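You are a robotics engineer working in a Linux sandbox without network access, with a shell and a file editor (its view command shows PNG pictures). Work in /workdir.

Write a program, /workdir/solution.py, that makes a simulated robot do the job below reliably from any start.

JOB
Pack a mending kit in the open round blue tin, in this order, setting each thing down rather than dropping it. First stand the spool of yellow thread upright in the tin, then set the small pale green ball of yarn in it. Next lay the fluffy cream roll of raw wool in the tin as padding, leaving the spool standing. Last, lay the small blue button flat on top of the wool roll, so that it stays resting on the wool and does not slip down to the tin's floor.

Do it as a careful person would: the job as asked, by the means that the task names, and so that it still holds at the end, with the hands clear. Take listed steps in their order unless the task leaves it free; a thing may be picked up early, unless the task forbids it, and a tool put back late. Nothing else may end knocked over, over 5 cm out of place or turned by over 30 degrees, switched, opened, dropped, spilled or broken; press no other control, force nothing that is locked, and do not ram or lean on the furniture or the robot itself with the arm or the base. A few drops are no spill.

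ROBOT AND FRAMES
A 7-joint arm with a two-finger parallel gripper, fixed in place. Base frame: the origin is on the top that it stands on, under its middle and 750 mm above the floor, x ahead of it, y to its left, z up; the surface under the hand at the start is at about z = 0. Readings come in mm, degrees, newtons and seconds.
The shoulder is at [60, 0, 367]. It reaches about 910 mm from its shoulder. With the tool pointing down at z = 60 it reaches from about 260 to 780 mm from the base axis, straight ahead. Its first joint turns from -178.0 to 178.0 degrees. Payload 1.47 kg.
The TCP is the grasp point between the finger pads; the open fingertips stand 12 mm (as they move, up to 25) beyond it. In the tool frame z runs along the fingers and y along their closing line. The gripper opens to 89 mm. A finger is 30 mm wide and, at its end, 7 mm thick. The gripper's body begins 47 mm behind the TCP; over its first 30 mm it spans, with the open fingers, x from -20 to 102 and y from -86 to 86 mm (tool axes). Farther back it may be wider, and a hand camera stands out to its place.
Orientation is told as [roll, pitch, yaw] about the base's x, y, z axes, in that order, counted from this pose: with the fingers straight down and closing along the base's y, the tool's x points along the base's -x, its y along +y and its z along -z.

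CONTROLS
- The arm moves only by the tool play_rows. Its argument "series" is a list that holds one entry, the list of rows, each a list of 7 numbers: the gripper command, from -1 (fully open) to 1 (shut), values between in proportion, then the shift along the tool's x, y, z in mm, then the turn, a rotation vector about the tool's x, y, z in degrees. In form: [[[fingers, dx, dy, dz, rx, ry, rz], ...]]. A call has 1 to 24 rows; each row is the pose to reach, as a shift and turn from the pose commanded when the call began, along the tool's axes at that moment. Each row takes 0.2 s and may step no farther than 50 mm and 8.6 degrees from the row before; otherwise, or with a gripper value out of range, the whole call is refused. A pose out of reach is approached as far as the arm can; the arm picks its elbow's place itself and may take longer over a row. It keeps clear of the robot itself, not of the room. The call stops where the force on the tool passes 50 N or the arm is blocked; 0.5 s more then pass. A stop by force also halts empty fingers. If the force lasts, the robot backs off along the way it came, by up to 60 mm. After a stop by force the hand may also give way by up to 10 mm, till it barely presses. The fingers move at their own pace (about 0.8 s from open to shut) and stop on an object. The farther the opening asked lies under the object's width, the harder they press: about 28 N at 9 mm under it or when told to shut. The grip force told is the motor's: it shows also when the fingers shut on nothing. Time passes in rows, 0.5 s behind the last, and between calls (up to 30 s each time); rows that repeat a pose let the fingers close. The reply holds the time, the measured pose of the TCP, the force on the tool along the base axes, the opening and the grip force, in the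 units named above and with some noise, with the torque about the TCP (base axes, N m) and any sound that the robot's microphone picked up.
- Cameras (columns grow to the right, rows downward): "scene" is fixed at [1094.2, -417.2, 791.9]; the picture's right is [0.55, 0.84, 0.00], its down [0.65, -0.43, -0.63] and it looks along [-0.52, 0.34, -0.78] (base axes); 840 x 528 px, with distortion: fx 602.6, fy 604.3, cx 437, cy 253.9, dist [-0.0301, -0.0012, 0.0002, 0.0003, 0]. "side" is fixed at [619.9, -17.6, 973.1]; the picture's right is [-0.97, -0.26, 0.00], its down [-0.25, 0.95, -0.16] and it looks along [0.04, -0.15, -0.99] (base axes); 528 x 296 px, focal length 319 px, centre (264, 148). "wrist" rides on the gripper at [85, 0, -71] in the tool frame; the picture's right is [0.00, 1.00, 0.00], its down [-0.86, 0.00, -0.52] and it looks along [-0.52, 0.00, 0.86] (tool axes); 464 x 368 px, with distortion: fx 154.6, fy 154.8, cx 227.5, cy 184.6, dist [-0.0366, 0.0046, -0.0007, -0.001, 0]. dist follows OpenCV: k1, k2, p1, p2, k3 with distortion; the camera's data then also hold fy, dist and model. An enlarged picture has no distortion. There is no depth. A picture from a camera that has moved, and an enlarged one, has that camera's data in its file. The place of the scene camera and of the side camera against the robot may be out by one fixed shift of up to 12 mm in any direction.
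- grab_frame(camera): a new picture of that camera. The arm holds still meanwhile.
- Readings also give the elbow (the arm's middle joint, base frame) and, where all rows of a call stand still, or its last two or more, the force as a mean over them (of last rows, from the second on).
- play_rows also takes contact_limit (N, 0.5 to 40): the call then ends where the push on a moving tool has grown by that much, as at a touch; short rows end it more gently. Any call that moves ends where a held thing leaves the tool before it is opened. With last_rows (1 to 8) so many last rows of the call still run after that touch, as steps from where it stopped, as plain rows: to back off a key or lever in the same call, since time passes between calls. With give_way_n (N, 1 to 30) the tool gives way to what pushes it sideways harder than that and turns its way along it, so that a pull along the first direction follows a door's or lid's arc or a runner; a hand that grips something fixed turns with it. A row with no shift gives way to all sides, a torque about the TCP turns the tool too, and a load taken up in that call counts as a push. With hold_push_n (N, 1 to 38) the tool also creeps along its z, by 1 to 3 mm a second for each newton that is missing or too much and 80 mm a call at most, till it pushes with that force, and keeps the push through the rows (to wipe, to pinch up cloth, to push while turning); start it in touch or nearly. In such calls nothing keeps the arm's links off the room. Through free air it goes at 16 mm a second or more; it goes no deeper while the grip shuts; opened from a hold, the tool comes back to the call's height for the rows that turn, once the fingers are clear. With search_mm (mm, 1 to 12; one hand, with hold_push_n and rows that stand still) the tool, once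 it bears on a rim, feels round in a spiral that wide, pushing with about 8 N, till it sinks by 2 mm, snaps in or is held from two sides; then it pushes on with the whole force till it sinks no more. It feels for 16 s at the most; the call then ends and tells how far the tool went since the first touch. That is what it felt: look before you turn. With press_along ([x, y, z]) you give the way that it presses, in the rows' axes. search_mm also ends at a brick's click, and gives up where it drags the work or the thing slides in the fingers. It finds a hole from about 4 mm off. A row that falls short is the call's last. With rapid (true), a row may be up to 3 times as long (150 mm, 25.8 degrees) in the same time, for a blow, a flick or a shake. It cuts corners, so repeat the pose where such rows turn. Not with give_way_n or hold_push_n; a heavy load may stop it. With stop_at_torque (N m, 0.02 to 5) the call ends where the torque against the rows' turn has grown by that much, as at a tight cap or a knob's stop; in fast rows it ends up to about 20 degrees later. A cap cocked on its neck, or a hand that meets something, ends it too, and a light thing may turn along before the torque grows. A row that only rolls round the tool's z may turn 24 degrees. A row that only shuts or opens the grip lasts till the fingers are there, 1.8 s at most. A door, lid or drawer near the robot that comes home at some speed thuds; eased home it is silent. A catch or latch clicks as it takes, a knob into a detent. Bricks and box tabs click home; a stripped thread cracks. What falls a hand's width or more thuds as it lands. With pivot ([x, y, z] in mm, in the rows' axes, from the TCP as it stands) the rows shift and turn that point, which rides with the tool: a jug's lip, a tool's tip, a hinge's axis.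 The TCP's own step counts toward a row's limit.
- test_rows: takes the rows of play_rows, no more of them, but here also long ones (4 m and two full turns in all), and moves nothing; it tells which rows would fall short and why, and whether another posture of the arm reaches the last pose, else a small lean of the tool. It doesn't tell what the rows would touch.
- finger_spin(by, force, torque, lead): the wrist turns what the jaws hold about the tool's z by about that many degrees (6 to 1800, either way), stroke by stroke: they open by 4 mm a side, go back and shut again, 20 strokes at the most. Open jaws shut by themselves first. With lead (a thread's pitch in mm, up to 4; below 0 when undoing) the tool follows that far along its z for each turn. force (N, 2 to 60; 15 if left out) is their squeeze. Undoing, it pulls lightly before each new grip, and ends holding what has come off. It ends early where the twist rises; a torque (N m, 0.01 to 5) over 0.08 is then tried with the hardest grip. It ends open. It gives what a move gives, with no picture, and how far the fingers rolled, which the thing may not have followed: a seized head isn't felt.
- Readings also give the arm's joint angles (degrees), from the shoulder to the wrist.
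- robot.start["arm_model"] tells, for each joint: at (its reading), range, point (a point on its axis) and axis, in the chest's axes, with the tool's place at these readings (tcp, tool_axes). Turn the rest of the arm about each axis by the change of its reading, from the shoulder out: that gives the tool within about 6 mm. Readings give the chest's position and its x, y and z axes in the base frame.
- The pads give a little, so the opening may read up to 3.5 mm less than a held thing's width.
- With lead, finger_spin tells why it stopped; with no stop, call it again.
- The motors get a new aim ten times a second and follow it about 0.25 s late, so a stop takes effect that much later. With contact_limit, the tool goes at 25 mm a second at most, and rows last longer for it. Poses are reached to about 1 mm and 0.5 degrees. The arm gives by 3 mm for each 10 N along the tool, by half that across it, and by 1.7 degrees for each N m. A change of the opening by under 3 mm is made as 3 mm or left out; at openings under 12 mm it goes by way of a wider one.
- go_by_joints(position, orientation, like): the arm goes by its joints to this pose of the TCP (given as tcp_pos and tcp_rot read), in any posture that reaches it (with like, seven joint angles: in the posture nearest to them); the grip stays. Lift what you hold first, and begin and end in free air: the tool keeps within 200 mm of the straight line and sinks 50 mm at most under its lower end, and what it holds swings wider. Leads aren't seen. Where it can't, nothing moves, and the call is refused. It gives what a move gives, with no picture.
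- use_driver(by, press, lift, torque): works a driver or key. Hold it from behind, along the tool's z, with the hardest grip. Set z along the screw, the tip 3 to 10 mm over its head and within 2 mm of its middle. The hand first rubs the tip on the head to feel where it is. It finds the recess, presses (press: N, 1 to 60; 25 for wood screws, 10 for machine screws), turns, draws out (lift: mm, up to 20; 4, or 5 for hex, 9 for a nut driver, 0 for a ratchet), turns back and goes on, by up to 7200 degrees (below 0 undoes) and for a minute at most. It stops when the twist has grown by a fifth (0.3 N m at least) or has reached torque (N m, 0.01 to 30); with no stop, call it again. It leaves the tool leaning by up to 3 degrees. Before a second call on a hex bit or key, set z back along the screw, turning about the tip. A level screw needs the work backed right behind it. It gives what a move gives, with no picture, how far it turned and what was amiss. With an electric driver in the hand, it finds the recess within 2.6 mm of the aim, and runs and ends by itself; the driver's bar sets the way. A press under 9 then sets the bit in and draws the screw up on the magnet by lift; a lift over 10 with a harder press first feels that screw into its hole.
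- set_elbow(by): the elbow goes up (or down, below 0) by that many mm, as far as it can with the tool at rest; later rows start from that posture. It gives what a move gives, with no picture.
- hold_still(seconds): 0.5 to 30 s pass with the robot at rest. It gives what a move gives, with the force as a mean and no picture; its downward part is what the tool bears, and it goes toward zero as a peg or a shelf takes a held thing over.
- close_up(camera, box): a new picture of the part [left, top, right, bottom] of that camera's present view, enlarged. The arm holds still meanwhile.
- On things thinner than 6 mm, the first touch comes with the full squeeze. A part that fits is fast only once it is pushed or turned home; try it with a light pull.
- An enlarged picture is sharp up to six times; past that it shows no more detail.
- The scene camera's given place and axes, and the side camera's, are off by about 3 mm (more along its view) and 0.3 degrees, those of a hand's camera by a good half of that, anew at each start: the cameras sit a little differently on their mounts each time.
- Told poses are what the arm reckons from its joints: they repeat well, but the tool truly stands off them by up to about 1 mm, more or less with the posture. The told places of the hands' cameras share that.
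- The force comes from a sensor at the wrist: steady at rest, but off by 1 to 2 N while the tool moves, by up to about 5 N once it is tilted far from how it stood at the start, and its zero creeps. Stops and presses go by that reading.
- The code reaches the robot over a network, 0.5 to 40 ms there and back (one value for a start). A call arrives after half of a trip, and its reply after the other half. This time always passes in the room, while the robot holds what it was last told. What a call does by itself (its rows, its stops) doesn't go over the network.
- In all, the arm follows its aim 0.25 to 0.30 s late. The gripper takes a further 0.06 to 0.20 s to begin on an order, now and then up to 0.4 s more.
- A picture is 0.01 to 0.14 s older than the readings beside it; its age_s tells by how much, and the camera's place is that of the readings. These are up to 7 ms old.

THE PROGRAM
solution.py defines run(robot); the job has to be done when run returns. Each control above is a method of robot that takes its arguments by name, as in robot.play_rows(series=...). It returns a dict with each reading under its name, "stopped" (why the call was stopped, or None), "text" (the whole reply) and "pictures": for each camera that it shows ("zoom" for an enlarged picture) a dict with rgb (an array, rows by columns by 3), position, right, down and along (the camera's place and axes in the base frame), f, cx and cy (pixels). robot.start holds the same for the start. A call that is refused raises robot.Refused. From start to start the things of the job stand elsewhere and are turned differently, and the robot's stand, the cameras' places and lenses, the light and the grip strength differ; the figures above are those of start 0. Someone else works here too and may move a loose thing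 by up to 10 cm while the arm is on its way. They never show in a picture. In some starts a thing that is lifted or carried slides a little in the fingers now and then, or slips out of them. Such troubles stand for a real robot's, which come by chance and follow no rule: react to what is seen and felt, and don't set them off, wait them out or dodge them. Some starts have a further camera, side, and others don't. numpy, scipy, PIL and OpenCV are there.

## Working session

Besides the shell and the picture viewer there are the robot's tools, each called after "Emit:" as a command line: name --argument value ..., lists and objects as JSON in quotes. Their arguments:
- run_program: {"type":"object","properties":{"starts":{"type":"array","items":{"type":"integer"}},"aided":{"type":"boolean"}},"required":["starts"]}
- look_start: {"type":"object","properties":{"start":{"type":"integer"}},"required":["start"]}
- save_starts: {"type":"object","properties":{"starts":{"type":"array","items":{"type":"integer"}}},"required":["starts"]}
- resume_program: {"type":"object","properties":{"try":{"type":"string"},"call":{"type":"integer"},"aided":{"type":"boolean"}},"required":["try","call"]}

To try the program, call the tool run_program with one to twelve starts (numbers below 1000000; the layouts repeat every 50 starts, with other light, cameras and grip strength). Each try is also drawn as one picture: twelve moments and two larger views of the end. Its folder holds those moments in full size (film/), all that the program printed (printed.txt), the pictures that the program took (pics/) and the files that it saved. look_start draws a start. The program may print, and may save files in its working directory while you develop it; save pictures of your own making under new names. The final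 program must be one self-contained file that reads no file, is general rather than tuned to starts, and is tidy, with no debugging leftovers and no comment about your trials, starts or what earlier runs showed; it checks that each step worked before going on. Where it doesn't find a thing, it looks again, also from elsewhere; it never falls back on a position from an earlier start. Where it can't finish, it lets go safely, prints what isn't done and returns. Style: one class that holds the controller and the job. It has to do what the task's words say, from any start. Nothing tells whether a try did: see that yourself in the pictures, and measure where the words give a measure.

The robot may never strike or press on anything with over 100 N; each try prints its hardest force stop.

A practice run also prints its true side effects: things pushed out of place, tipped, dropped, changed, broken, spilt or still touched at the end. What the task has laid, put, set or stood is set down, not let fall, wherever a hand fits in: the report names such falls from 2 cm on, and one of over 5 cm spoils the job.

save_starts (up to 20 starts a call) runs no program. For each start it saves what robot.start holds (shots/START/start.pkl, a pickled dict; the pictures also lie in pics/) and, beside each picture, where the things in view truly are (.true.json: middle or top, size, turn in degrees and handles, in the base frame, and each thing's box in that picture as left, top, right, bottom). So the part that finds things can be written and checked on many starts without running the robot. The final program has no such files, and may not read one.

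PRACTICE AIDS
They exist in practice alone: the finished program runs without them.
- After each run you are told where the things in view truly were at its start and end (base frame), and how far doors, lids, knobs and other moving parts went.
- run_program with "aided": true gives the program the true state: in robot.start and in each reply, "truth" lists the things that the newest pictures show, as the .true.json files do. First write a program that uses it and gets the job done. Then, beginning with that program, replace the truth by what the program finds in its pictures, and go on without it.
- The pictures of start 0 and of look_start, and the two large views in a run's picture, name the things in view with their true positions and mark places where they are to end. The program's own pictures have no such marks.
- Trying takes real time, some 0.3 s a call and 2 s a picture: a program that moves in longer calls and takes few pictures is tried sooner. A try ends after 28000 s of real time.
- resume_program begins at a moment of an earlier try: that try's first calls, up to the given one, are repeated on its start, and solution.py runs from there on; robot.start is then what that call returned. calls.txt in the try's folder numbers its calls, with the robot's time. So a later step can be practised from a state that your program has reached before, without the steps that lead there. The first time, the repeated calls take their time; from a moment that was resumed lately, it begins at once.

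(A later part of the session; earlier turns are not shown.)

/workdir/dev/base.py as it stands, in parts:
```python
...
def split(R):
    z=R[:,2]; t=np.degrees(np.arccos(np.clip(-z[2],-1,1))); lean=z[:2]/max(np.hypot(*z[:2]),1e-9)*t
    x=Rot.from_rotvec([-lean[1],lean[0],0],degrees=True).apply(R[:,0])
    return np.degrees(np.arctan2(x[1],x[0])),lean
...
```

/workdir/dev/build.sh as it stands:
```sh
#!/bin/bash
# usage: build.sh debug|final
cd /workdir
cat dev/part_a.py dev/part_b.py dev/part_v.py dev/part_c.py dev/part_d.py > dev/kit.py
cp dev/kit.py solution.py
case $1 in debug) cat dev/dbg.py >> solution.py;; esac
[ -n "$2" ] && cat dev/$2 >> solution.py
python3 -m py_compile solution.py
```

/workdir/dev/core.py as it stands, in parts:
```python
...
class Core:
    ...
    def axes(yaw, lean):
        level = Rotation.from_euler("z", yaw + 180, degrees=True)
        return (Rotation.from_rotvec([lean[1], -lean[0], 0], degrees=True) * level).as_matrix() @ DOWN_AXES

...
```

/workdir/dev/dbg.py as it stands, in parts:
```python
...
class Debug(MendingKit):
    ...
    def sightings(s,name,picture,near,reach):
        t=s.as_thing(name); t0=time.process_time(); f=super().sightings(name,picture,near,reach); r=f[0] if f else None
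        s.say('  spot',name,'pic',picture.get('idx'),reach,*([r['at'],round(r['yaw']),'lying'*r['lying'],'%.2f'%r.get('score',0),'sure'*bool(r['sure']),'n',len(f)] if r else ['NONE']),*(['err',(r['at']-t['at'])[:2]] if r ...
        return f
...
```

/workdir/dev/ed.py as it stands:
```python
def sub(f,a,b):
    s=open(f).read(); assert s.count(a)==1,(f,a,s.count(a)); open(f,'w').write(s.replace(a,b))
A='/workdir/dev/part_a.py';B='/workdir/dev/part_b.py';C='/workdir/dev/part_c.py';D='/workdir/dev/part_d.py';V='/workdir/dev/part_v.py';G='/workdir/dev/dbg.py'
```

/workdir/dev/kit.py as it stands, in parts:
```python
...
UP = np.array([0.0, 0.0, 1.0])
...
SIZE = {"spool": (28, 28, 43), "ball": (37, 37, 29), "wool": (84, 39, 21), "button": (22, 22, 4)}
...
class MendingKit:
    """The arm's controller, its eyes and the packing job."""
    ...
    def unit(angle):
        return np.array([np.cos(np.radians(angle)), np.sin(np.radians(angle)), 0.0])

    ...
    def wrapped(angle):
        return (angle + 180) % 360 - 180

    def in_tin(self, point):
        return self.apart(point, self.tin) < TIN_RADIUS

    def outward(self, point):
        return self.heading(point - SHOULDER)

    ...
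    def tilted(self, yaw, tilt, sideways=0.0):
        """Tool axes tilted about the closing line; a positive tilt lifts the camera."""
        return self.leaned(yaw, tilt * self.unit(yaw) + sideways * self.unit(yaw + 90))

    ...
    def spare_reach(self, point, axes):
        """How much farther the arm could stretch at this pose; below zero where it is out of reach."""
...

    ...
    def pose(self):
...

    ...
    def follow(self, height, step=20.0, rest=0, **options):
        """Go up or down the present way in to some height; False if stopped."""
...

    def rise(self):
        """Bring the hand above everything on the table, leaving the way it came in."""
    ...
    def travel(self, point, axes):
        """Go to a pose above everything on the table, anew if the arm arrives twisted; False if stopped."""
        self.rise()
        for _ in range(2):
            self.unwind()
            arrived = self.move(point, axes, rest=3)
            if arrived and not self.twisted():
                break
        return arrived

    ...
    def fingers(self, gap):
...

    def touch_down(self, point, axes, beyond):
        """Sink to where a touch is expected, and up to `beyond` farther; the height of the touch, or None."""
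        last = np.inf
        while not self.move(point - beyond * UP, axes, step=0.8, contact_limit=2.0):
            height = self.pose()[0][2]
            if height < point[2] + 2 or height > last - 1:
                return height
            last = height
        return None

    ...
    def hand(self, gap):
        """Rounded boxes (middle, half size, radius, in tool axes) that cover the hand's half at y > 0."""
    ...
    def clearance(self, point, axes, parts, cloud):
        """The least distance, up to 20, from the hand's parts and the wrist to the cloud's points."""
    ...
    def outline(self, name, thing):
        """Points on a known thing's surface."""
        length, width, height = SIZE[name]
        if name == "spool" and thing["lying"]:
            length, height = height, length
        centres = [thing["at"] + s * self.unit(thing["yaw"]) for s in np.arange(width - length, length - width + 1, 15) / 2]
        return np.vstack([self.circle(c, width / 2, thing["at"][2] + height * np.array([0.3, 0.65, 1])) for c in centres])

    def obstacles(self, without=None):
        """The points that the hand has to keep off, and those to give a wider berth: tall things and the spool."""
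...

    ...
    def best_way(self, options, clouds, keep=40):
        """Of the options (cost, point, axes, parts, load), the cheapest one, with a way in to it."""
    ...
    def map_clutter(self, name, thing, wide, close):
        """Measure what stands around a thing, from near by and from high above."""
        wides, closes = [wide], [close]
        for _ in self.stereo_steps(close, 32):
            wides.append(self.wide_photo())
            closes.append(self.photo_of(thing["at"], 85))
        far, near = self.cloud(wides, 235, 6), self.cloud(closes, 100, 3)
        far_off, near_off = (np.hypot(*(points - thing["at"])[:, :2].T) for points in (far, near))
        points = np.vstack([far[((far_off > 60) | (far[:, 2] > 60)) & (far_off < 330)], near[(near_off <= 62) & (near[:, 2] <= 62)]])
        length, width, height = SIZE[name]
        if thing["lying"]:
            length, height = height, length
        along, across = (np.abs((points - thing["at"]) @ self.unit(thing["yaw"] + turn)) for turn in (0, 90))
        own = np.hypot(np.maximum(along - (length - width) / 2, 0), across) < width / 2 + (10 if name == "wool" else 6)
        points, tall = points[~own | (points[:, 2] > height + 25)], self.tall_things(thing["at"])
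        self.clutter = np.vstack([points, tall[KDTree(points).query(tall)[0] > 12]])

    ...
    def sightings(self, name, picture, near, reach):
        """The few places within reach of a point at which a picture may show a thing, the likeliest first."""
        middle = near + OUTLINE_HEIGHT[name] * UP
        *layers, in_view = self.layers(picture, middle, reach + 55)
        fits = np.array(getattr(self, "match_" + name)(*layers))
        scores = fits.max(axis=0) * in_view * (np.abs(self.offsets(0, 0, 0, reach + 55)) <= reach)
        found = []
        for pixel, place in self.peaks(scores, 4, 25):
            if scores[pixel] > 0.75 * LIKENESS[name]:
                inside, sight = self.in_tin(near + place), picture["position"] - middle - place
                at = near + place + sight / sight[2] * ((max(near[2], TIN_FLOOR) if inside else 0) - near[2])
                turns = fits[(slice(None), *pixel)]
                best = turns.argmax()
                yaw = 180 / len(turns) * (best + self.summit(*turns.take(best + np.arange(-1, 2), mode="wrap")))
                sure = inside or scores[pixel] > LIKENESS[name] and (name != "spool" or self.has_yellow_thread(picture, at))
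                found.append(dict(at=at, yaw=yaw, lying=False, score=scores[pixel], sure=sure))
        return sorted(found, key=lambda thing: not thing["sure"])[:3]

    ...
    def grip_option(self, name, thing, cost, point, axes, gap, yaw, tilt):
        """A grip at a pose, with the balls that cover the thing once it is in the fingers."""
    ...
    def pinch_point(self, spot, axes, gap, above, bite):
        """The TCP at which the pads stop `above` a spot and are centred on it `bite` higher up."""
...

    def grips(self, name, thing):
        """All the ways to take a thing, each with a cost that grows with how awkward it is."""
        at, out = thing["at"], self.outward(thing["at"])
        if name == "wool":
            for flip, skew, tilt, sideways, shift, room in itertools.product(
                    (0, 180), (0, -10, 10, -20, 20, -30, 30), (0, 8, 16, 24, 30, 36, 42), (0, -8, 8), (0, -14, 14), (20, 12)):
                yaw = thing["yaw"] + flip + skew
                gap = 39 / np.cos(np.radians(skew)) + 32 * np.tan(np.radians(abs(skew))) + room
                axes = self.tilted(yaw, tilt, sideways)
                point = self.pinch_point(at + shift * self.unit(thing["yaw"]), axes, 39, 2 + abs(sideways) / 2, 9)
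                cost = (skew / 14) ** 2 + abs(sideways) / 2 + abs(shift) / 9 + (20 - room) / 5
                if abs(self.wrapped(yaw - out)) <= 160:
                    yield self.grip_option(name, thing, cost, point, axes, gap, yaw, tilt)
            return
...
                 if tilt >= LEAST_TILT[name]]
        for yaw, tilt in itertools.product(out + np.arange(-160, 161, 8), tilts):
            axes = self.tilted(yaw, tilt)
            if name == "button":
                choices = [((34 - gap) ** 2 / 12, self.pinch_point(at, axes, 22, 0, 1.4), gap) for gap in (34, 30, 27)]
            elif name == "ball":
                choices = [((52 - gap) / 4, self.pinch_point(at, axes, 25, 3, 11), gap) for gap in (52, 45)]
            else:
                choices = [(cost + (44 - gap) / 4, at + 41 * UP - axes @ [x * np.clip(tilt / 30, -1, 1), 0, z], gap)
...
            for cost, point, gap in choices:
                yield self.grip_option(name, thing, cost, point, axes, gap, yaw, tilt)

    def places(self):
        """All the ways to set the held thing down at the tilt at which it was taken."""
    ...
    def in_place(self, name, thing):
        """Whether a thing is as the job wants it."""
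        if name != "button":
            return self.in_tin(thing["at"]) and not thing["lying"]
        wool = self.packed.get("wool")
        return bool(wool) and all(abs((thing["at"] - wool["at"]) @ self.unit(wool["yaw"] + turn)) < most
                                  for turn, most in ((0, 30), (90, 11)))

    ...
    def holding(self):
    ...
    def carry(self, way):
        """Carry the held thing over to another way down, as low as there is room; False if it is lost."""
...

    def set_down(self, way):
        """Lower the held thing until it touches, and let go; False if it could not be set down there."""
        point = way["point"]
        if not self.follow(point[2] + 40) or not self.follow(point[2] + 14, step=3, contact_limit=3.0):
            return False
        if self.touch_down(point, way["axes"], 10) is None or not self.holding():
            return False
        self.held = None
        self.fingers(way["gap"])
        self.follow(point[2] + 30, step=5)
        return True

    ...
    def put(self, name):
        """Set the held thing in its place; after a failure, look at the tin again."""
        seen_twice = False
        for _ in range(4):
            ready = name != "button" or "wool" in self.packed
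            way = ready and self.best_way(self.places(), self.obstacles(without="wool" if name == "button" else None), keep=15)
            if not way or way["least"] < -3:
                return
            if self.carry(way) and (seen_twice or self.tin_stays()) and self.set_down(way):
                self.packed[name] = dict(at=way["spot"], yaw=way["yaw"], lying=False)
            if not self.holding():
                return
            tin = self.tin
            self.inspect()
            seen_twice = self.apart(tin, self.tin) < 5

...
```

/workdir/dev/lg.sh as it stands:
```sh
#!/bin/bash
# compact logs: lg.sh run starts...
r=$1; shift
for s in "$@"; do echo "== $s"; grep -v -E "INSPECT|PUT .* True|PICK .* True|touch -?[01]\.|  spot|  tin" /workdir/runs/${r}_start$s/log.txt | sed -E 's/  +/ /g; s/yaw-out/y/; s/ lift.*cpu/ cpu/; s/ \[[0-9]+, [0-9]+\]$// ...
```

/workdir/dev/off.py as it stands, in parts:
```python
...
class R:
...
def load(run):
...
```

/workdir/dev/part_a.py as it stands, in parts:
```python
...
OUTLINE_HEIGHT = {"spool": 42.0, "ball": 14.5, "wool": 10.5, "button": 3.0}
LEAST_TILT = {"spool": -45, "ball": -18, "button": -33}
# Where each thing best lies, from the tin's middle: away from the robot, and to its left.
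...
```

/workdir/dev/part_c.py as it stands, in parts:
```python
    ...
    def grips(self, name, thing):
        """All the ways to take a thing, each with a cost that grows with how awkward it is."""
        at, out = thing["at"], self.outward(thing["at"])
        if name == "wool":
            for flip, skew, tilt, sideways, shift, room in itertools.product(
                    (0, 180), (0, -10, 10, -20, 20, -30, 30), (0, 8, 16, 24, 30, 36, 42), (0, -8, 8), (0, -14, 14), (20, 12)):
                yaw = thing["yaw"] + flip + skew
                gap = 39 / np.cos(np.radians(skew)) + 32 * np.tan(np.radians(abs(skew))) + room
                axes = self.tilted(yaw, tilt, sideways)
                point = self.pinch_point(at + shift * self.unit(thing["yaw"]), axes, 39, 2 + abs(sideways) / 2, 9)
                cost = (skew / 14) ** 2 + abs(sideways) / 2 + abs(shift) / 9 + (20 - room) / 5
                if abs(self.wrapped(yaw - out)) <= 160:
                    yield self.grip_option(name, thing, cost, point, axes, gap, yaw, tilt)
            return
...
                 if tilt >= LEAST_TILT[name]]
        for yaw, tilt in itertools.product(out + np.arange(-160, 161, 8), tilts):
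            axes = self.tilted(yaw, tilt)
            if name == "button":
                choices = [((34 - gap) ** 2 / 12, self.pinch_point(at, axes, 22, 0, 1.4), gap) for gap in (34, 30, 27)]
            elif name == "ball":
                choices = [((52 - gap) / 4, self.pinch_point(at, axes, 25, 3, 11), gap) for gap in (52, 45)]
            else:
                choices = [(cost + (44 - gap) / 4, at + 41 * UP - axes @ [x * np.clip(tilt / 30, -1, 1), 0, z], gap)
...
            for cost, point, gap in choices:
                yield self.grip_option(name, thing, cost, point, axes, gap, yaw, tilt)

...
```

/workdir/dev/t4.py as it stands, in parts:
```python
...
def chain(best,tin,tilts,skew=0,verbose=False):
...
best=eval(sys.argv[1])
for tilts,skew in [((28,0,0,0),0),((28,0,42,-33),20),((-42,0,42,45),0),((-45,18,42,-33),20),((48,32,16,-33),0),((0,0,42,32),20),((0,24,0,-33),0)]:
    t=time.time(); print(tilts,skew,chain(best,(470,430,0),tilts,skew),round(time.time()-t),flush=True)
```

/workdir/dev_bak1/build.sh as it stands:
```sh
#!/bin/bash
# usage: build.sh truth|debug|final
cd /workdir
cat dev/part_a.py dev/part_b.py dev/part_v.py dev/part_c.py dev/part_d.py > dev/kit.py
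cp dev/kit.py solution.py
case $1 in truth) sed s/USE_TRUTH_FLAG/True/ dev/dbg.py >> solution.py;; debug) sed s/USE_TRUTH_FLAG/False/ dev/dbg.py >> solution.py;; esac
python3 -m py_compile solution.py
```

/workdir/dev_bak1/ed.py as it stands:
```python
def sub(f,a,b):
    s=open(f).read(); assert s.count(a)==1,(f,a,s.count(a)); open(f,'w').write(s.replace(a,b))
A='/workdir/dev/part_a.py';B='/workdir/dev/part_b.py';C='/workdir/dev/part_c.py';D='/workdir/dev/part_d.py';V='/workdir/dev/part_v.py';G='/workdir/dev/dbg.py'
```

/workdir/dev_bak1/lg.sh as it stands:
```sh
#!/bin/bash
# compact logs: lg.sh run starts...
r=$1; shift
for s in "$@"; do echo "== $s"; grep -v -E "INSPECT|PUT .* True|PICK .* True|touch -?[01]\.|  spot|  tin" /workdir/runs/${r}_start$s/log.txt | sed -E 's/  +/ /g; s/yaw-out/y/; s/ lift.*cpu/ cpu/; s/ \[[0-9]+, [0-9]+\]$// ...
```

```bash
cd /workdir/dev; ./build.sh debug; cat > y5.py <<'E'
from off import *
import kit,time,itertools
from multiprocessing import Pool
cv2.setNumThreads(1)
st=pickle.load(open('/workdir/shots/1/start.pkl','rb'))
def one(a):
    tilt,shift,extra,gap,packed=a
    m=MendingKit(R(st)); m.tin=np.array([520.,430,0]); o=m.outward(m.tin)
    for n,(u,v) in zip(('spool','ball'),packed): m.packed[n]=dict(at=m.tin+u*m.unit(o)+v*m.unit(o+90)+4*UP,yaw=0,lying=False)
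    th=dict(at=np.array([500.,0,0]),yaw=0,lying=False); axes=m.tilted(0,tilt)
    pt=m.pinch_point(th['at']+[shift,0,0],axes,39,2,9)
    true=m.grip_option('wool',th,0,pt,axes,40,0,tilt)
    m.held=dict(true,load=np.array([[*axes.T@(th['at']+[s,0,10.5]-pt),0,0,0,19.5] for s in (-22.5-extra,0,22.5+extra)],np.float32)); m.state=dict(st,finger_gap=gap)
    ob=m.obstacles(); w=m.best_way(m.places(),ob,keep=15); q=w['spot']-m.tin
    tip=91-max(np.hypot(*(q+s*m.unit(w['yaw']))[:2])+19.5 for s in (-22.5,22.5))
    return 'tilt %2d shift %2d extra %d: at (%3d,%3d) yaw %4d hand %4.1f spool %4.1f tip %4.1f least %4.1f back %d'%(tilt,shift,extra,q@m.unit(o),q@m.unit(o+90),m.wrapped(w['yaw']-o),m.clearance(w['point'],w['axes'],m.hand(w['gap']),ob[0]),m.clearance(w['point'],w['axes'],w['parts'],ob[1]),tip,w['least'],np.linalg.norm(w['corners'][2]-w['corners'][1]))
if __name__=='__main__':
    with Pool(2) as p:
        for r in p.imap(one,[(t,s,e,41,((-5,58),(-10,-54))) for t in (0,16,30,42) for s,e in ((0,0),(0,7),(14,7),(22,7))]): print(r,flush=True)
E
OMP_NUM_THREADS=1 timeout 500 python3 y5.py
```

```text
tilt  0 shift  0 extra 0: at ( 28, -8) yaw    0 hand  7.6 spool 20.0 tip 19.6 least  7.6 back 0
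tilt  0 shift  0 extra 7: at ( 28, -8) yaw    0 hand  7.6 spool 20.0 tip 19.6 least  7.6 back 0
tilt  0 shift 14 extra 7: at ( 20,  0) yaw    0 hand 12.7 spool 18.8 tip 29.0 least 12.7 back 0
tilt  0 shift 22 extra 7: at ( 20,  0) yaw    0 hand  8.4 spool 20.0 tip 29.0 least  8.4 back 0
tilt 16 shift  0 extra 0: at ( 36,  0) yaw  -15 hand 10.1 spool 17.9 tip 12.6 least 10.1 back 0
tilt 16 shift  0 extra 7: at ( 28, -8) yaw    0 hand  4.1 spool 14.1 tip 19.6 least  4.1 back 0
tilt 16 shift 14 extra 7: at ( 20,  0) yaw  -15 hand  8.3 spool 17.3 tip 29.4 least  8.3 back 0
tilt 16 shift 22 extra 7: at ( 20,  0) yaw    0 hand 17.9 spool 16.1 tip 29.0 least 16.1 back 0
tilt 30 shift  0 extra 0: at ( 36,  0) yaw  -15 hand 11.8 spool 13.0 tip 12.6 least 11.8 back 0
tilt 30 shift  0 extra 7: at ( 36,  0) yaw  -15 hand 11.8 spool 13.0 tip 12.6 least  5.7 back 0
tilt 30 shift 14 extra 7: at ( 28, -8) yaw    0 hand 12.9 spool 17.3 tip 19.6 least  8.8 back 0
tilt 30 shift 22 extra 7: at ( 20,  0) yaw  -15 hand 12.9 spool 17.3 tip 29.4 least 12.9 back 0
tilt 42 shift  0 extra 0: at ( 45, -7) yaw    0 hand  5.1 spool 10.7 tip  2.8 least  2.9 back 0
tilt 42 shift  0 extra 7: at ( 37,-16) yaw  -15 hand  1.6 spool  9.0 tip  8.2 least  1.4 back 0
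tilt 42 shift 14 extra 7: at ( 28, -8) yaw  -15 hand  5.1 spool  8.1 tip 19.1 least  5.1 back 0
tilt 42 shift 22 extra 7: at ( 28, -8) yaw    0 hand  8.7 spool 11.1 tip 19.6 least  8.7 back 0
```

```bash
cd /workdir/dev; cat > e6.py <<'E'
from ed import *
sub(C,'''        length, width, height = SIZE[name]
        along = self.unit(thing["yaw"])
        if name == "spool":
            centres = [14 * UP + s * along for s in (-8, 8)] if thing["lying"] else [13 * UP, 30 * UP]
        else:
            centres = [height / 2 * UP + s * along for s in np.arange(width - length, length - width + 1, 22.5) / 2]
''','''        _, width, height = SIZE[name]
        centres = [13 * UP, 30 * UP] if name == "spool" else [height / 2 * UP]
        if name == "wool":
            centres += [centres[0] + s * self.unit(thing["yaw"]) for s in (-29, -15, 15, 29)]
''')
sub(C,"(0, -8, 8), (0, -14, 14), (20, 12)):","(0, -8, 8), (-14, 0, 8, 16), (20, 12)):")
sub(C,'''self.pinch_point(at + shift * self.unit(thing["yaw"]), axes, 39,''','''self.pinch_point(at + shift * self.unit(yaw - skew), axes, 39,''')
sub(C,'''                cost = (skew / 14) ** 2 + abs(sideways) / 2 + abs(shift) / 9 + (20 - room) / 5
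''','''                # A tilted hand only fits into the tin if little of the roll sticks out ahead of it.
                cost = ((shift - 0.4 * tilt) / 9) ** 2 + (skew / 14) ** 2 + abs(sideways) / 2 + (20 - room) / 5
''')
sub(A,'''        if name == "spool" and thing["lying"]:
            length, height = height, length
''','')
sub(A,'''        last = np.inf
        while''','''        last = self.pose()[0][2]
        while''')
sub(B,'''        if thing["lying"]:
            length, height = height, length
''','')
sub(V,"dict(at=at, yaw=yaw, lying=False, score=scores[pixel], sure=sure)","dict(at=at, yaw=yaw, score=scores[pixel], sure=sure)")
sub(D,'''return self.in_tin(thing["at"]) and not thing["lying"]''','''return self.in_tin(thing["at"])''')
sub(D,'''    def set_down(self, way):
        """Lower the held thing until it touches, and let go; False if it could not be set down there."""
        point = way["point"]
        if not self.follow(point[2] + 40) or not self.follow(point[2] + 14, step=3, contact_limit=3.0):
            return False
        if self.touch_down(point, way["axes"], 10) is None or not self.holding():
            return False
        self.held = None
        self.fingers(way["gap"])
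        self.follow(point[2] + 30, step=5)
''','''    def set_down(self, way, early):
        """Lower the held thing until it touches, and let go; False if it does not, or over `early` too high."""
        point = way["point"]
        if not self.follow(point[2] + 45):
            return False
        self.follow(point[2] + 14, step=3, contact_limit=3.0)
        touch = self.touch_down(point, way["axes"], 10)
        if touch is None or touch > point[2] + early or not self.holding():
            return False
        self.held = None
        self.fingers(way["gap"])
        self.follow(touch + 30, step=5)
''')
sub(D,'''and self.set_down(way):
                self.packed[name] = dict(at=way["spot"], yaw=way["yaw"], lying=False)''','''and self.set_down(way, 16 if seen_twice else 6):
                self.packed[name] = dict(at=way["spot"], yaw=way["yaw"])''')
sub(D,'''            self.rise()
            if not (self.carry(self.held) and self.set_down(self.held)) and self.holding():''','''            self.failed_grips.append(self.held)
            self.rise()
            if not (self.carry(self.held) and self.set_down(self.held, 40)) and self.holding():''')
sub(G,"'lying'*r['lying'],","")
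E
python3 e6.py; grep -n lying part_*.py; ./build.sh debug
```

```text
(no output)
```

Emit:
run_program --starts '[70,55,57,67,73,88]' --aided true

```text
start 70: the program ran to its end; ended at 341 s after 201 calls; force stops 0; side effects: none; picture: runs/027_start70/film.png
truly, at the start (base frame, mm): thread spool middle [754.0, 473.0, 22.0], turned -152.0 degrees; bobbin tin middle [520.0, 430.0, 43.0], turned 0.0 degrees; small green yarn ball middle [372.0, 649.0, 14.0]; roll of raw wool middle [756.0, 383.0, 11.0], turned 91.0 degrees; button middle [694.0, 152.0, 2.0], turned 110.0 degrees; warp thread middle [178.0, 425.0, 23.0]; warp thread middle [173.0, 426.0, 23.0]; warp thread middle [167.0, 428.0, 23.0]; warp thread middle [163.0, 429.0, 23.0]; warp thread middle [157.0, 430.0, 23.0]; warp thread middle [152.0, 432.0, 23.0]; warp thread middle [146.0, 433.0, 23.0]; warp thread middle [142.0, 434.0, 23.0]; warp thread middle [136.0, 436.0, 23.0]; warp thread middle [131.0, 437.0, 23.0]; warp thread middle [125.0, 435.0, 23.0]
truly, at the end (base frame, mm): thread spool middle [476.0, 470.0, 26.0], turned -54.0 degrees; bobbin tin middle [520.0, 430.0, 43.0], turned 0.0 degrees; small green yarn ball middle [549.0, 382.0, 18.0]; roll of raw wool middle [548.0, 454.0, 15.0], turned 44.0 degrees; button middle [550.0, 453.0, 27.0], turned 140.0 degrees; sanding block middle [420.0, 290.0, 15.0], turned 4.0 degrees; wide shed stick middle [485.0, 195.0, 4.0], turned 0.0 degrees; waxing sponge middle [570.0, 290.0, 14.0]; warp thread middle [178.0, 425.0, 23.0]; warp thread middle [173.0, 426.0, 23.0]; warp thread middle [167.0, 428.0, 23.0]; warp thread middle [163.0, 429.0, 23.0]; warp thread middle [157.0, 430.0, 23.0]; warp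 thread middle [152.0, 432.0, 23.0]; warp thread middle [146.0, 433.0, 23.0]; warp thread middle [142.0, 434.0, 23.0]
truly, parts that move: licker-in roller turns from 0 (shut) to 360 (open) degrees: 0 at the start, 0 to 0 on the way, 0 at the end; drum carder crank turns from 0 (shut) to 360 (open) degrees: 0 at the start, 0 to 0 on the way, 0 at the end

start 55: the program ran to its end; ended at 317 s after 179 calls; force stops 0; side effects: none; picture: runs/027_start55/film.png
truly, at the start (base frame, mm): thread spool middle [692.0, 485.0, 22.0], turned -138.0 degrees; bobbin tin middle [470.0, 430.0, 43.0], turned 0.0 degrees; small green yarn ball middle [322.0, 649.0, 14.0]; roll of raw wool middle [714.0, 395.0, 11.0], turned -69.0 degrees; button middle [629.0, 159.0, 2.0], turned -41.0 degrees; sanding block middle [370.0, 290.0, 15.0], turned 4.0 degrees; warp thread middle [128.0, 425.0, 23.0]; warp thread middle [123.0, 426.0, 23.0]; warp thread middle [117.0, 428.0, 23.0]; warp thread middle [113.0, 429.0, 23.0]; warp thread middle [107.0, 430.0, 23.0]; warp thread middle [102.0, 432.0, 23.0]; warp thread middle [96.0, 433.0, 23.0]; warp thread middle [92.0, 434.0, 23.0]; warp thread middle [86.0, 436.0, 23.0]; warp thread middle [81.0, 437.0, 23.0]
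truly, at the end (base frame, mm): thread spool middle [426.0, 465.0, 26.0], turned -23.0 degrees; bobbin tin middle [470.0, 430.0, 43.0], turned 0.0 degrees; small green yarn ball middle [493.0, 395.0, 18.0]; roll of raw wool middle [500.0, 456.0, 15.0], turned -140.0 degrees; button middle [504.0, 458.0, 27.0], turned -12.0 degrees; sanding block middle [370.0, 290.0, 15.0], turned 4.0 degrees; wide shed stick middle [435.0, 195.0, 4.0], turned 0.0 degrees; waxing sponge middle [520.0, 290.0, 14.0]; warp thread middle [128.0, 425.0, 23.0]; warp thread middle [123.0, 426.0, 23.0]; warp thread middle [117.0, 428.0, 23.0]; warp thread middle [113.0, 429.0, 23.0]; warp thread middle [107.0, 430.0, 23.0]; warp thread middle [102.0, 432.0, 23.0]; warp thread middle [96.0, 433.0, 23.0]; white skein middle [368.0, 597.0, 19.0]
truly, parts that move: licker-in roller turns from 0 (shut) to 360 (open) degrees: 0 at the start, 0 to 0 on the way, 0 at the end; drum carder crank turns from 0 (shut) to 360 (open) degrees: 0 at the start, 0 to 0 on the way, 0 at the end

start 57: the program ran to its end; ended at 366 s after 212 calls; force stops 0; side effects: none; picture: runs/027_start57/film.png
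truly, at the start (base frame, mm): thread spool middle [706.0, 473.0, 22.0], turned -152.0 degrees; bobbin tin middle [470.0, 430.0, 43.0], turned 0.0 degrees; small green yarn ball middle [322.0, 649.0, 14.0]; roll of raw wool middle [724.0, 353.0, 11.0], turned -166.0 degrees; button middle [616.0, 198.0, 2.0], turned 54.0 degrees; wide shed stick middle [435.0, 195.0, 4.0], turned 0.0 degrees; sanding block middle [370.0, 290.0, 15.0], turned 4.0 degrees; waxing sponge middle [520.0, 290.0, 14.0]; thread spool middle [640.0, 435.0, 22.0], turned 0.0 degrees
truly, at the end (base frame, mm): thread spool middle [427.0, 467.0, 26.0], turned -44.0 degrees; bobbin tin middle [470.0, 430.0, 43.0], turned 0.0 degrees; small green yarn ball middle [492.0, 397.0, 18.0]; roll of raw wool middle [494.0, 457.0, 15.0], turned -155.0 degrees; button middle [501.0, 461.0, 27.0], turned 68.0 degrees; sanding block middle [370.0, 290.0, 15.0], turned 4.0 degrees; wide shed stick middle [435.0, 195.0, 4.0], turned 0.0 degrees; waxing sponge middle [520.0, 290.0, 14.0]; warp thread middle [128.0, 425.0, 23.0]; warp thread middle [123.0, 426.0, 23.0]; warp thread middle [117.0, 428.0, 23.0]; warp thread middle [113.0, 429.0, 23.0]; warp thread middle [107.0, 430.0, 23.0]; warp thread middle [102.0, 432.0, 23.0]; white skein middle [368.0, 597.0, 19.0]; warp thread middle [96.0, 433.0, 23.0]
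truly, parts that move: licker-in roller turns from 0 (shut) to 360 (open) degrees: 0 at the start, 0 to 0 on the way, 0 at the end; drum carder crank turns from 0 (shut) to 360 (open) degrees: 0 at the start, 0 to 0 on the way, 0 at the end

start 67: the program ran to its end; ended at 341 s after 188 calls; force stops 0; side effects: none; picture: runs/027_start67/film.png
truly, at the start (base frame, mm): thread spool middle [705.0, 476.0, 22.0], turned 100.0 degrees; bobbin tin middle [470.0, 430.0, 43.0], turned 0.0 degrees; small green yarn ball middle [322.0, 649.0, 14.0]; roll of raw wool middle [726.0, 380.0, 11.0], turned -169.0 degrees; button middle [674.0, 238.0, 2.0], turned 10.0 degrees; warp thread middle [92.0, 434.0, 23.0]; warp thread middle [96.0, 433.0, 23.0]; warp thread middle [86.0, 436.0, 23.0]; warp thread middle [102.0, 432.0, 23.0]; warp thread middle [81.0, 437.0, 23.0]; warp thread middle [107.0, 430.0, 23.0]; warp thread middle [113.0, 429.0, 23.0]; warp thread middle [117.0, 428.0, 23.0]; warp thread middle [75.0, 435.0, 23.0]; warp thread middle [123.0, 426.0, 23.0]; warp thread middle [128.0, 425.0, 23.0]
truly, at the end (base frame, mm): thread spool middle [426.0, 467.0, 26.0], turned -136.0 degrees; bobbin tin middle [470.0, 430.0, 43.0], turned 0.0 degrees; small green yarn ball middle [504.0, 388.0, 18.0]; roll of raw wool middle [494.0, 457.0, 15.0], turned -144.0 degrees; button middle [500.0, 462.0, 27.0], turned 25.0 degrees; sanding block middle [370.0, 290.0, 15.0], turned 4.0 degrees; wide shed stick middle [435.0, 195.0, 4.0], turned 0.0 degrees; waxing sponge middle [520.0, 290.0, 14.0]; warp thread middle [128.0, 425.0, 23.0]; warp thread middle [123.0, 426.0, 23.0]; warp thread middle [117.0, 428.0, 23.0]; warp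 thread middle [113.0, 429.0, 23.0]; warp thread middle [107.0, 430.0, 23.0]; warp thread middle [102.0, 432.0, 23.0]; white skein middle [368.0, 597.0, 19.0]; warp thread middle [96.0, 433.0, 23.0]
truly, parts that move: licker-in roller turns from 0 (shut) to 360 (open) degrees: 0 at the start, 0 to 0 on the way, 0 at the end; drum carder crank turns from 0 (shut) to 360 (open) degrees: 0 at the start, 0 to 0 on the way, 0 at the end

start 73: the program ran to its end; ended at 334 s after 187 calls; force stops 0; side effects: none; picture: runs/027_start73/film.png
truly, at the start (base frame, mm): thread spool middle [668.0, 485.0, 22.0], turned 40.0 degrees; bobbin tin middle [470.0, 430.0, 43.0], turned 0.0 degrees; small green yarn ball middle [322.0, 649.0, 14.0]; roll of raw wool middle [719.0, 376.0, 11.0], turned 69.0 degrees; button middle [715.0, 477.0, 2.0], turned -1.0 degrees; sanding block middle [370.0, 290.0, 15.0], turned 4.0 degrees; waxing sponge middle [520.0, 290.0, 14.0]; wide shed stick middle [435.0, 195.0, 4.0], turned 0.0 degrees; thread spool middle [640.0, 435.0, 22.0], turned 0.0 degrees; white skein middle [368.0, 597.0, 19.0]; thread spool middle [640.0, 535.0, 22.0], turned 80.0 degrees; thick straw skein middle [494.0, 633.0, 27.0]
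truly, at the end (base frame, mm): thread spool middle [425.0, 468.0, 26.0], turned 146.0 degrees; bobbin tin middle [470.0, 430.0, 43.0], turned 0.0 degrees; small green yarn ball middle [503.0, 386.0, 18.0]; roll of raw wool middle [497.0, 444.0, 15.0], turned 45.0 degrees; button middle [496.0, 443.0, 27.0], turned 35.0 degrees; sanding block middle [370.0, 290.0, 15.0], turned 4.0 degrees; wide shed stick middle [435.0, 195.0, 4.0], turned 0.0 degrees; waxing sponge middle [520.0, 290.0, 14.0]; warp thread middle [128.0, 425.0, 23.0]; warp thread middle [123.0, 426.0, 23.0]; warp thread middle [117.0, 428.0, 23.0]; warp thread middle [113.0, 429.0, 23.0]; warp thread middle [107.0, 430.0, 23.0]; warp thread middle [102.0, 432.0, 23.0]; warp thread middle [96.0, 433.0, 23.0]; white skein middle [368.0, 597.0, 19.0]
truly, parts that move: licker-in roller turns from 0 (shut) to 360 (open) degrees: 0 at the start, 0 to 0 on the way, 0 at the end; drum carder crank turns from 0 (shut) to 360 (open) degrees: 0 at the start, 0 to 0 on the way, 0 at the end

start 88: the program ran to its end; ended at 490 s after 285 calls; force stops 0; side effects: none; picture: runs/027_start88/film.png
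truly, at the start (base frame, mm): thread spool middle [682.0, 484.0, 22.0], turned 73.0 degrees; bobbin tin middle [470.0, 430.0, 43.0], turned 0.0 degrees; small green yarn ball middle [322.0, 649.0, 14.0]; roll of raw wool middle [707.0, 362.0, 11.0], turned -96.0 degrees; button middle [651.0, 208.0, 2.0], turned 151.0 degrees; wide shed stick middle [435.0, 195.0, 4.0], turned 0.0 degrees; sanding block middle [370.0, 290.0, 15.0], turned 4.0 degrees; waxing sponge middle [520.0, 290.0, 14.0]; thread spool middle [640.0, 435.0, 22.0], turned 0.0 degrees
truly, at the end (base frame, mm): thread spool middle [396.0, 443.0, 26.0], turned -125.0 degrees; bobbin tin middle [470.0, 430.0, 43.0], turned 0.0 degrees; small green yarn ball middle [490.0, 395.0, 18.0]; roll of raw wool middle [482.0, 454.0, 15.0], turned -132.0 degrees; button middle [484.0, 456.0, 27.0], turned -180.0 degrees; sanding block middle [370.0, 290.0, 15.0], turned 4.0 degrees; wide shed stick middle [435.0, 195.0, 4.0], turned 0.0 degrees; waxing sponge middle [520.0, 290.0, 14.0]; warp thread middle [128.0, 425.0, 23.0]; warp thread middle [123.0, 426.0, 23.0]; warp thread middle [117.0, 428.0, 23.0]; warp thread middle [113.0, 429.0, 23.0]; warp thread middle [107.0, 430.0, 23.0]; warp thread middle [102.0, 432.0, 23.0]; warp thread middle [96.0, 433.0, 23.0]; white skein middle [368.0, 597.0, 19.0]
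truly, parts that move: licker-in roller turns from 0 (shut) to 360 (open) degrees: 0 at the start, -1 to 0 on the way, -1 at the end; drum carder crank turns from 0 (shut) to 360 (open) degrees: 0 at the start, -4 to 0 on the way, -4 at the end
```

```bash
cd /workdir; N=30 dev/lg.sh 027 70 55 57 67 73 88 | grep -v -E "lens error|way ball" | sed -E 's/ cpu.*//'; awk '$1>40 && $1<230' runs/027_start88/log.txt | grep -E "spot spool" | cut -c1-110 | head -50
```

```text
== 70
36.0 way spool y 0 lean 39 gap 44 cost 4.1 total 5.1 least 11.3 spare 10 [743.6 465.6 45.1]
190.8 way wool y 40 lean 42 gap 73 cost 6.8 total 7.1 least 15.6 spare 13 [755.6 383.7 29.8]
213.4 way wool y -0 lean 42 gap 49 cost 2.3 total 11.8 least 5.6 spare 158 [548.2 457. 33.8]
228.7 SLIDE wool [-13.2 -0.7 11.8] -> [-13.1 -0.4 11.6] tilt 6 0 gap 38.3 tcp [548.7 457. 159.4]
230.3 SLIDE wool [-13.1 -0.4 11.6] -> [-13.3 0.2 12.4] tilt 0 6 gap 38.3 tcp [548. 457.2 79.1]
275.7 MOVED button [694, 152, 2] [610, 124, 2] 0 tcp [693.5, 150.5, 65.1]
275.7 PICK button False gap 33.9 ([610, 124, 2], 110, 0)
== 55
190.6 way wool y 68 lean 25 gap 65 cost 6.5 total 6.9 least 12.9 spare 9 [706.5 405.9 33.8]
213.2 way wool y -15 lean 24 gap 51 cost 3.6 total 13.4 least 3.6 spare 152 [508.3 462.5 37.8]
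234.3 SLIDE wool [-19.7 2. 17.7] -> [-19.8 2.4 17.2] tilt 0 7 gap 40.8 tcp [508.3 462.7 82.8]
== 57
49.6 way spool y -8 lean 32 gap 44 cost 2.2 total 4.2 least 13.1 spare 26 [703.1 470.6 42.3]
73.2 way spool y 85 lean 32 gap 38 cost 0.5 total 1.1 least 7.4 spare 117 [429.9 463.7 46.3]
152.3 MOVED ball [322, 649, 14] [325, 651, 13] None tcp [324.6, 653, 29]
224.4 way wool y -15 lean 24 gap 52 cost 3.2 total 9.3 least 4.1 spare 157 [502. 459.8 34. ]
291.8 MOVED button [616, 198, 2] [587, 121, 2] 0 tcp [617.8, 198.5, 29.6]
296.8 PICK button False gap 0.0 ([587, 121, 2], 57, 0)
== 67
74.1 way spool y 85 lean 28 gap 38 cost 0.6 total 0.8 least 7.9 spare 122 [429.6 462.8 46.8]
214.9 way wool y -8 lean 30 gap 65 cost 2.6 total 3.0 least 18.2 spare 40 [733.5 381.6 30.3]
237.9 way wool y 0 lean 30 gap 52 cost 2.2 total 4.9 least 5.9 spare 174 [500.4 460. 34.3]
== 73
197.5 way wool y 38 lean 42 gap 59 cost 3.8 total 4.4 least 14.5 spare 44 [723. 384.9 29.8]
220.6 way wool y 1 lean 42 gap 49 cost 1.7 total 10.3 least 4.1 spare 190 [503.6 451.7 33.8]
238.0 SLIDE wool [-20.1 0.1 7.4] -> [-19.9 -0.3 7.9] tilt 4 0 gap 38.7 tcp [502.7 451.7 159.2]
281.1 way button y -24 lean 36 gap 34 cost 2.8 total 3.4 least 14.2 spare 11 [711.7 476.4 29. ]
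== 88
49.6 MOVED spool [682, 484, 22] [778, 460, 22] 0 tcp [675.7, 480.8, 83.2]
49.6 PICK spool False gap 44.3 ([778, 460, 22], 70, 0)
68.0 way spool y -33 lean 54 gap 44 cost 18.2 total 77.0 least -2.4 spare 2 [753.2 459.5 43.6]
88.6 STOP [752.4, 460.6, 75.2] [-0.7, 1.9, 0] the force on the tool changed by as much a
88.6 PICK spool False gap 44.3 ([778, 460, 22], 70, 0)
107.5 way spool y -33 lean 54 gap 44 cost 22.2 total 82.6 least -2.4 spare 1 [753.4 459.4 43.6]
128.5 STOP [753.1, 459.4, 66.7] [-0.3, 1, 0.2] the force on the tool changed by as much a
128.5 PICK spool False gap 44.3 ([778, 460, 22], 70, 0)
147.0 way spool y -33 lean 54 gap 44 cost 26.2 total 106.5 least -4.6 spare 2 [753.4 459.3 43.6]
147.0 PICK spool False gap 44.3 ([778, 460, 22], 70, 0)
164.8 way spool y -33 lean 54 gap 44 cost 26.2 total 90.5 least -1.8 spare 2 [753.4 459.3 43.6]
192.2 way spool y 116 lean 54 gap 38 cost 5.0 total 12.8 least 2.4 spare 17 [421.4 437.1 47.6]
225.5 way spool y 116 lean 54 gap 38 cost 5.0 total 12.8 least 2.4 spare 18 [421.4 436.1 47.6]
357.5 way wool y 52 lean 42 gap 59 cost 3.9 total 4.1 least 18.9 spare 38 [706.5 374.1 29.8]
381.0 way wool y -1 lean 42 gap 50 cost 1.8 total 5.5 least 4.3 spare 192 [489.9 462.6 33.8]
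49.6   spot spool pic 12 10 NONE true [778. 460.   0.] cpu 0.0
54.8   spot spool pic 13 130 [774.3 459.3   0. ] 0 0.94 sure n 3 err [-3.7 -0.7] cpu 0.2
54.8   spot spool pic 14 15 [774.1 458.8   0. ] 0 0.95 sure n 1 err [-3.9 -1.2] cpu 0.0
56.8   spot spool pic 15 130 NONE true [778. 460.   0.] cpu 0.1
58.7   spot spool pic 16 130 [775.5 460.3   0. ] 0 0.95 sure n 1 err [-2.5  0.3] cpu 0.1
58.7   spot spool pic 17 15 [775.4 459.8   0. ] 0 0.96 sure n 1 err [-2.6 -0.2] cpu 0.0
87.0   spot spool pic 25 10 [776.8 459.3   0. ] 0 0.91 sure n 1 err [-1.2 -0.7] cpu 0.0
96.5   spot spool pic 26 130 NONE true [778. 460.   0.] cpu 0.2
98.4   spot spool pic 27 130 [775.6 460.2   0. ] 0 0.96 sure n 1 err [-2.4  0.2] cpu 0.2
98.4   spot spool pic 28 15 [775.7 459.7   0. ] 0 0.96 sure n 1 err [-2.3 -0.3] cpu 0.0
136.0   spot spool pic 36 130 NONE true [778. 460.   0.] cpu 0.2
138.0   spot spool pic 37 130 [775.7 460.    0. ] 0 0.96 sure n 1 err [-2.3  0. ] cpu 0.1
138.0   spot spool pic 38 15 [775.6 459.5   0. ] 0 0.96 sure n 1 err [-2.4 -0.5] cpu 0.0
154.1   spot spool pic 46 130 NONE true [778. 460.   0.] cpu 0.1
156.0   spot spool pic 47 130 [775.5 460.1   0. ] 0 0.96 sure n 1 err [-2.5  0.1] cpu 0.2
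156.0   spot spool pic 48 15 [775.6 459.6   0. ] 0 0.96 sure n 1 err [-2.4 -0.4] cpu 0.0
```

```bash
cd /workdir/dev; export OMP_NUM_THREADS=1; cat > y6.py <<'E'
from off import *
import itertools,kit
d,m=load('027_start88'); m.tin=np.array([470.,430,0]); m.state=d['start']
_,name,thing,idx,cl,tall=d['calls'][1]; m.clutter=cl; clouds=m.obstacles(); at=thing['at']; out=m.outward(at); print(at,out)
res=[]
for yaw,tilt in itertools.product(range(-180,180,4),range(-57,70,3)):
    axes=m.tilted(out+yaw,tilt)
    for x,z in ((4,4),(7,11),(9,17),(11,19.5),(12.5,22)):
        p=at+41*UP-axes@[x*np.clip(tilt/30,-1,1),0,z]
        sp=m.spare_reach(p,axes)
        if sp>1:
            parts=m.hand(38); table=min((p+axes@(b[:3]))[2]-np.abs(axes[2])@b[3:6]-b[6] for b in parts[4:])
            c=[m.clearance(p,axes,parts,c) for c in clouds]
            res.append((min(*c,table),yaw,tilt,x,z,sp,*c,table))
res.sort(reverse=True)
for r in res[:22]: print(np.round(r,1))
E
python3 y6.py; cat > y4.py <<'E'
import sys; sys.argv=['','{}']
src=open('t4.py').read().split("for tilts,skew in")[0].replace(',lying=False',''); exec(src)
for tx in (420,520):
  for t in (-42,-45,-48,-51): print(tx,t,chain({},(tx,430,0),(t,)),flush=True)
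E
python3 y4.py
```

```text
[775.39213748 459.80205909   0.        ] 32.72996206815623
[ -2.3 -32.   54.   12.5  22.    3.9   7.5  -2.3  46.3]
[ -2.4 -32.   54.   11.   19.5   1.6   8.9  -2.4  46.1]
[ -2.5 -32.   63.    9.   17.    1.1  -2.3  -2.5  28. ]
[ -2.6 148.  -51.   12.5  22.    2.4  -2.6   2.8   7.4]
[ -2.6 -32.   57.   11.   19.5   2.6   3.6  -2.6  39.8]
[ -2.7 -32.   60.   12.5  22.    5.3  -1.4  -2.7  33.5]
[ -2.7 -32.   60.   11.   19.5   3.1  -1.3  -2.7  33.6]
[ -2.7 -32.   57.   12.5  22.    4.8   2.1  -2.7  39.9]
[ -2.7 148.  -54.   12.5  22.    3.9  -2.7   7.4  -0.2]
[ -3.  148.  -54.   11.   19.5   1.6  -3.    5.2  -0.4]
[ -3.7 -32.   51.   12.5  22.    2.4  13.   -3.7  52.7]
[ -4.3 -32.   63.   11.   19.5   3.2  -4.3  -2.9  27.4]
[-4.7 32.  69.  12.5 22.   3.8 -3.8 -4.7 14.5]
[ -4.8 -28.   54.   11.   19.5   6.9   8.6  -4.8  46.1]
[ -4.8 -28.   57.    9.   17.    5.4   5.1  -4.8  40.2]
[-4.8  0.  69.  12.5 22.   2.9 -0.9 -4.8 14.5]
[ -5.  -28.   54.   12.5  22.    9.3   7.1  -5.   46.3]
[ -5.1 -24.   45.    9.   17.    2.1  20.   -5.1  59.5]
[ -5.2 -28.   51.   12.5  22.    7.8  12.8  -5.2  52.7]
[-5.3  4.  69.  12.5 22.   7.8  1.  -5.3 14.5]
[-5.5 28.  69.  12.5 22.   9.4  0.3 -5.5 14.5]
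[ -5.6 -24.   42.   11.   19.5   1.6  20.   -5.6  62.1]
420 -42 [(-13, 67, 5, 20)]
420 -45 [(4, 66, 4, 20)]
420 -48 [(4, 66, 4, 20)]
420 -51 [(4, 66, 5, 20)]
520 -42 [(-14, 66, 6, 20)]
520 -45 [(3, 67, 6, 20)]
520 -48 [(3, 67, 5, 20)]
520 -51 [(3, 67, 5, 20)]
```

```bash
cd /workdir/dev; python3 - <<'E'
from ed import *
sub(A,'LEAST_TILT = {"spool": -45,','LEAST_TILT = {"spool": -48,')
sub(C,'''        tilts = [tilt for tilt in (-45, -42, -38, -33, -28, -23, -18, -12, -6, 0, 6, 12, 18, 24, 28, 32, 36, 39, 42, 45, 48, 51, 54)
                 if tilt >= LEAST_TILT[name]]
''','''        tilts = [tilt for tilt in TILTS if tilt >= LEAST_TILT[name]]
''')
sub(A,'LEAST_TILT = {','TILTS = (-48, -45, -42, -38, -33, -28, -23, -18, -12, -6, 0, 6, 12, 18, 24, 28, 32, 36, 39, 42, 45, 48, 51, 54)\nLEAST_TILT = {')
sub(V,"score=scores[pixel], ","")
sub(G,"'%.2f'%r.get('score',0),","")
E
./build.sh final; awk 'length>120 {print FILENAME":"FNR": "$0}' part_a.py part_b.py part_v.py part_c.py part_d.py; wc -l ../solution.py; python3 -m pyflakes ../solution.py 2>&1 | head
```

```text
part_a.py:251:         centres = [thing["at"] + s * self.unit(thing["yaw"]) for s in np.arange(width - length, length - width + 1, 15) / 2]
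part_a.py:252:         return np.vstack([self.circle(c, width / 2, thing["at"][2] + height * np.array([0.3, 0.65, 1])) for c in centres])
part_a.py:256:         wall = [self.circle(self.tin, radius, np.linspace(5, TIN_HEIGHT, 9)) for radius in (TIN_RADIUS - TIN_WALL, TIN_RADIUS)]
part_a.py:260:         return np.vstack([*wall, outside[outside[:, 2] < 60], *inside.values()]), np.vstack([outside[outside[:, 2] >= 60], spool])
part_a.py:265:         legs = [(40, -axes[:, 2]), (14, -axes[:, 2])] + [(40, self.unit(yaw + a) + 0.3 * UP) for a in (180, 135, 225, 90, 270)]
part_b.py:7:         lens = np.array([[picture["f"], 0, picture["cx"]], [0, picture.get("fy", picture["f"]), picture["cy"]], [0, 0, 1]])
part_b.py:49:         pair = [cv2.copyMakeBorder(np.uint8(255 * (np.rot90(rgb, quarters) / 255) ** 0.6), 0, 0, span, 8, cv2.BORDER_CONSTANT)
part_b.py:51:         matcher = cv2.StereoSGBM_create(-6, span, 3, P1=108, P2=864, disp12MaxDiff=1, preFilterCap=31, uniquenessRatio=8,
part_b.py:70:         return (np.column_stack([np.bincount(index.ravel(), values) for values in points.T]) / counts[:, None])[counts > 4]
part_b.py:92:         points = np.vstack([far[((far_off > 60) | (far[:, 2] > 60)) & (far_off < 330)], near[(near_off <= 62) & (near[:, 2] <= 62)]])
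part_v.py:63:         logs, in_view = self.from_above(picture, np.log(np.float32(picture["rgb"]) + 10), near * LEVEL + TIN_HEIGHT * UP,
part_v.py:88:         disc = self.outline_fit(self.slopes(green, 0.7) ** 2 + self.slopes(blue, 0.7) ** 2, 0.04, 28, 28, give=0.7, power=2)
part_v.py:97:         slopes, weight = self.slopes(4 * green - 3 * red, 1.3), self.ramp(pale, 0.6, 0.94) * self.ramp(apart, -0.08, 0.05)
part_v.py:135:                 sure = inside or scores[pixel] > LIKENESS[name] and (name != "spool" or self.has_yellow_thread(picture, at))
part_c.py:14:         cost += 4 * sum(self.apart(point, way["point"]) < 15 and np.abs(axes - way["axes"]).max() < 0.3 for way in self.failed_grips)
part_c.py:31:                     (0, 180), (0, -10, 10, -20, 20, -30, 30), (0, 8, 16, 24, 30, 36, 42), (0, -8, 8), (-14, 0, 8, 16), (20, 12)):
part_c.py:50:                            for cost, x, z in ((0, 4, 4), (1, 7, 11), (3, 9, 17), (12, 11, 19.5), (30, 12.5, 22)) for gap in (44, 38)]
part_c.py:66:             choices = [(spot, out + yaw, self.apart(spot, best) / 8 + (abs(np.sin(np.radians(yaw))) * 4 if name == "wool" else 0))
part_c.py:67:                        for spot in spots if self.apart(spot, self.tin) < TIN_RADIUS - 25 for yaw in range(-150, 151, 15)]
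part_c.py:73:                 yield dict(cost=cost + abs(self.wrapped(yaw - out) - held["roll"]) / 200, point=spot - axes @ held["foot"], axes=axes,
part_d.py:39:         steps = [(110, 0), (70, 70), (70, -70), (170, 0), (0, 90), (0, -90)] + ([] if name == "spool" else [(40, 0), (0, 0), (-20, 0)])
part_d.py:40:         lenses = [guess * LEVEL - back * self.unit(out) + side * self.unit(out + 90) + VIEW_HEIGHT * UP for back, side in steps]
part_d.py:58:         for view in (None, (0, 0), (190, -60), (50, -220), (90, 200), (210, -240), (250, 120), (-130, -120), (-130, 150)):
part_d.py:100:         return bool(self.held) and HELD_GAP[self.held["name"]][0] < self.state["finger_gap"] < HELD_GAP[self.held["name"]][1]
part_d.py:154:                 route = self.route((self.on_way(self.way, level), self.way["axes"]), (self.on_way(way, level), way["axes"]), 15)
part_d.py:189:             way = ready and self.best_way(self.places(), self.obstacles(without="wool" if name == "button" else None), keep=15)
855 ../solution.py
python3.13: No module named pyflakes
```

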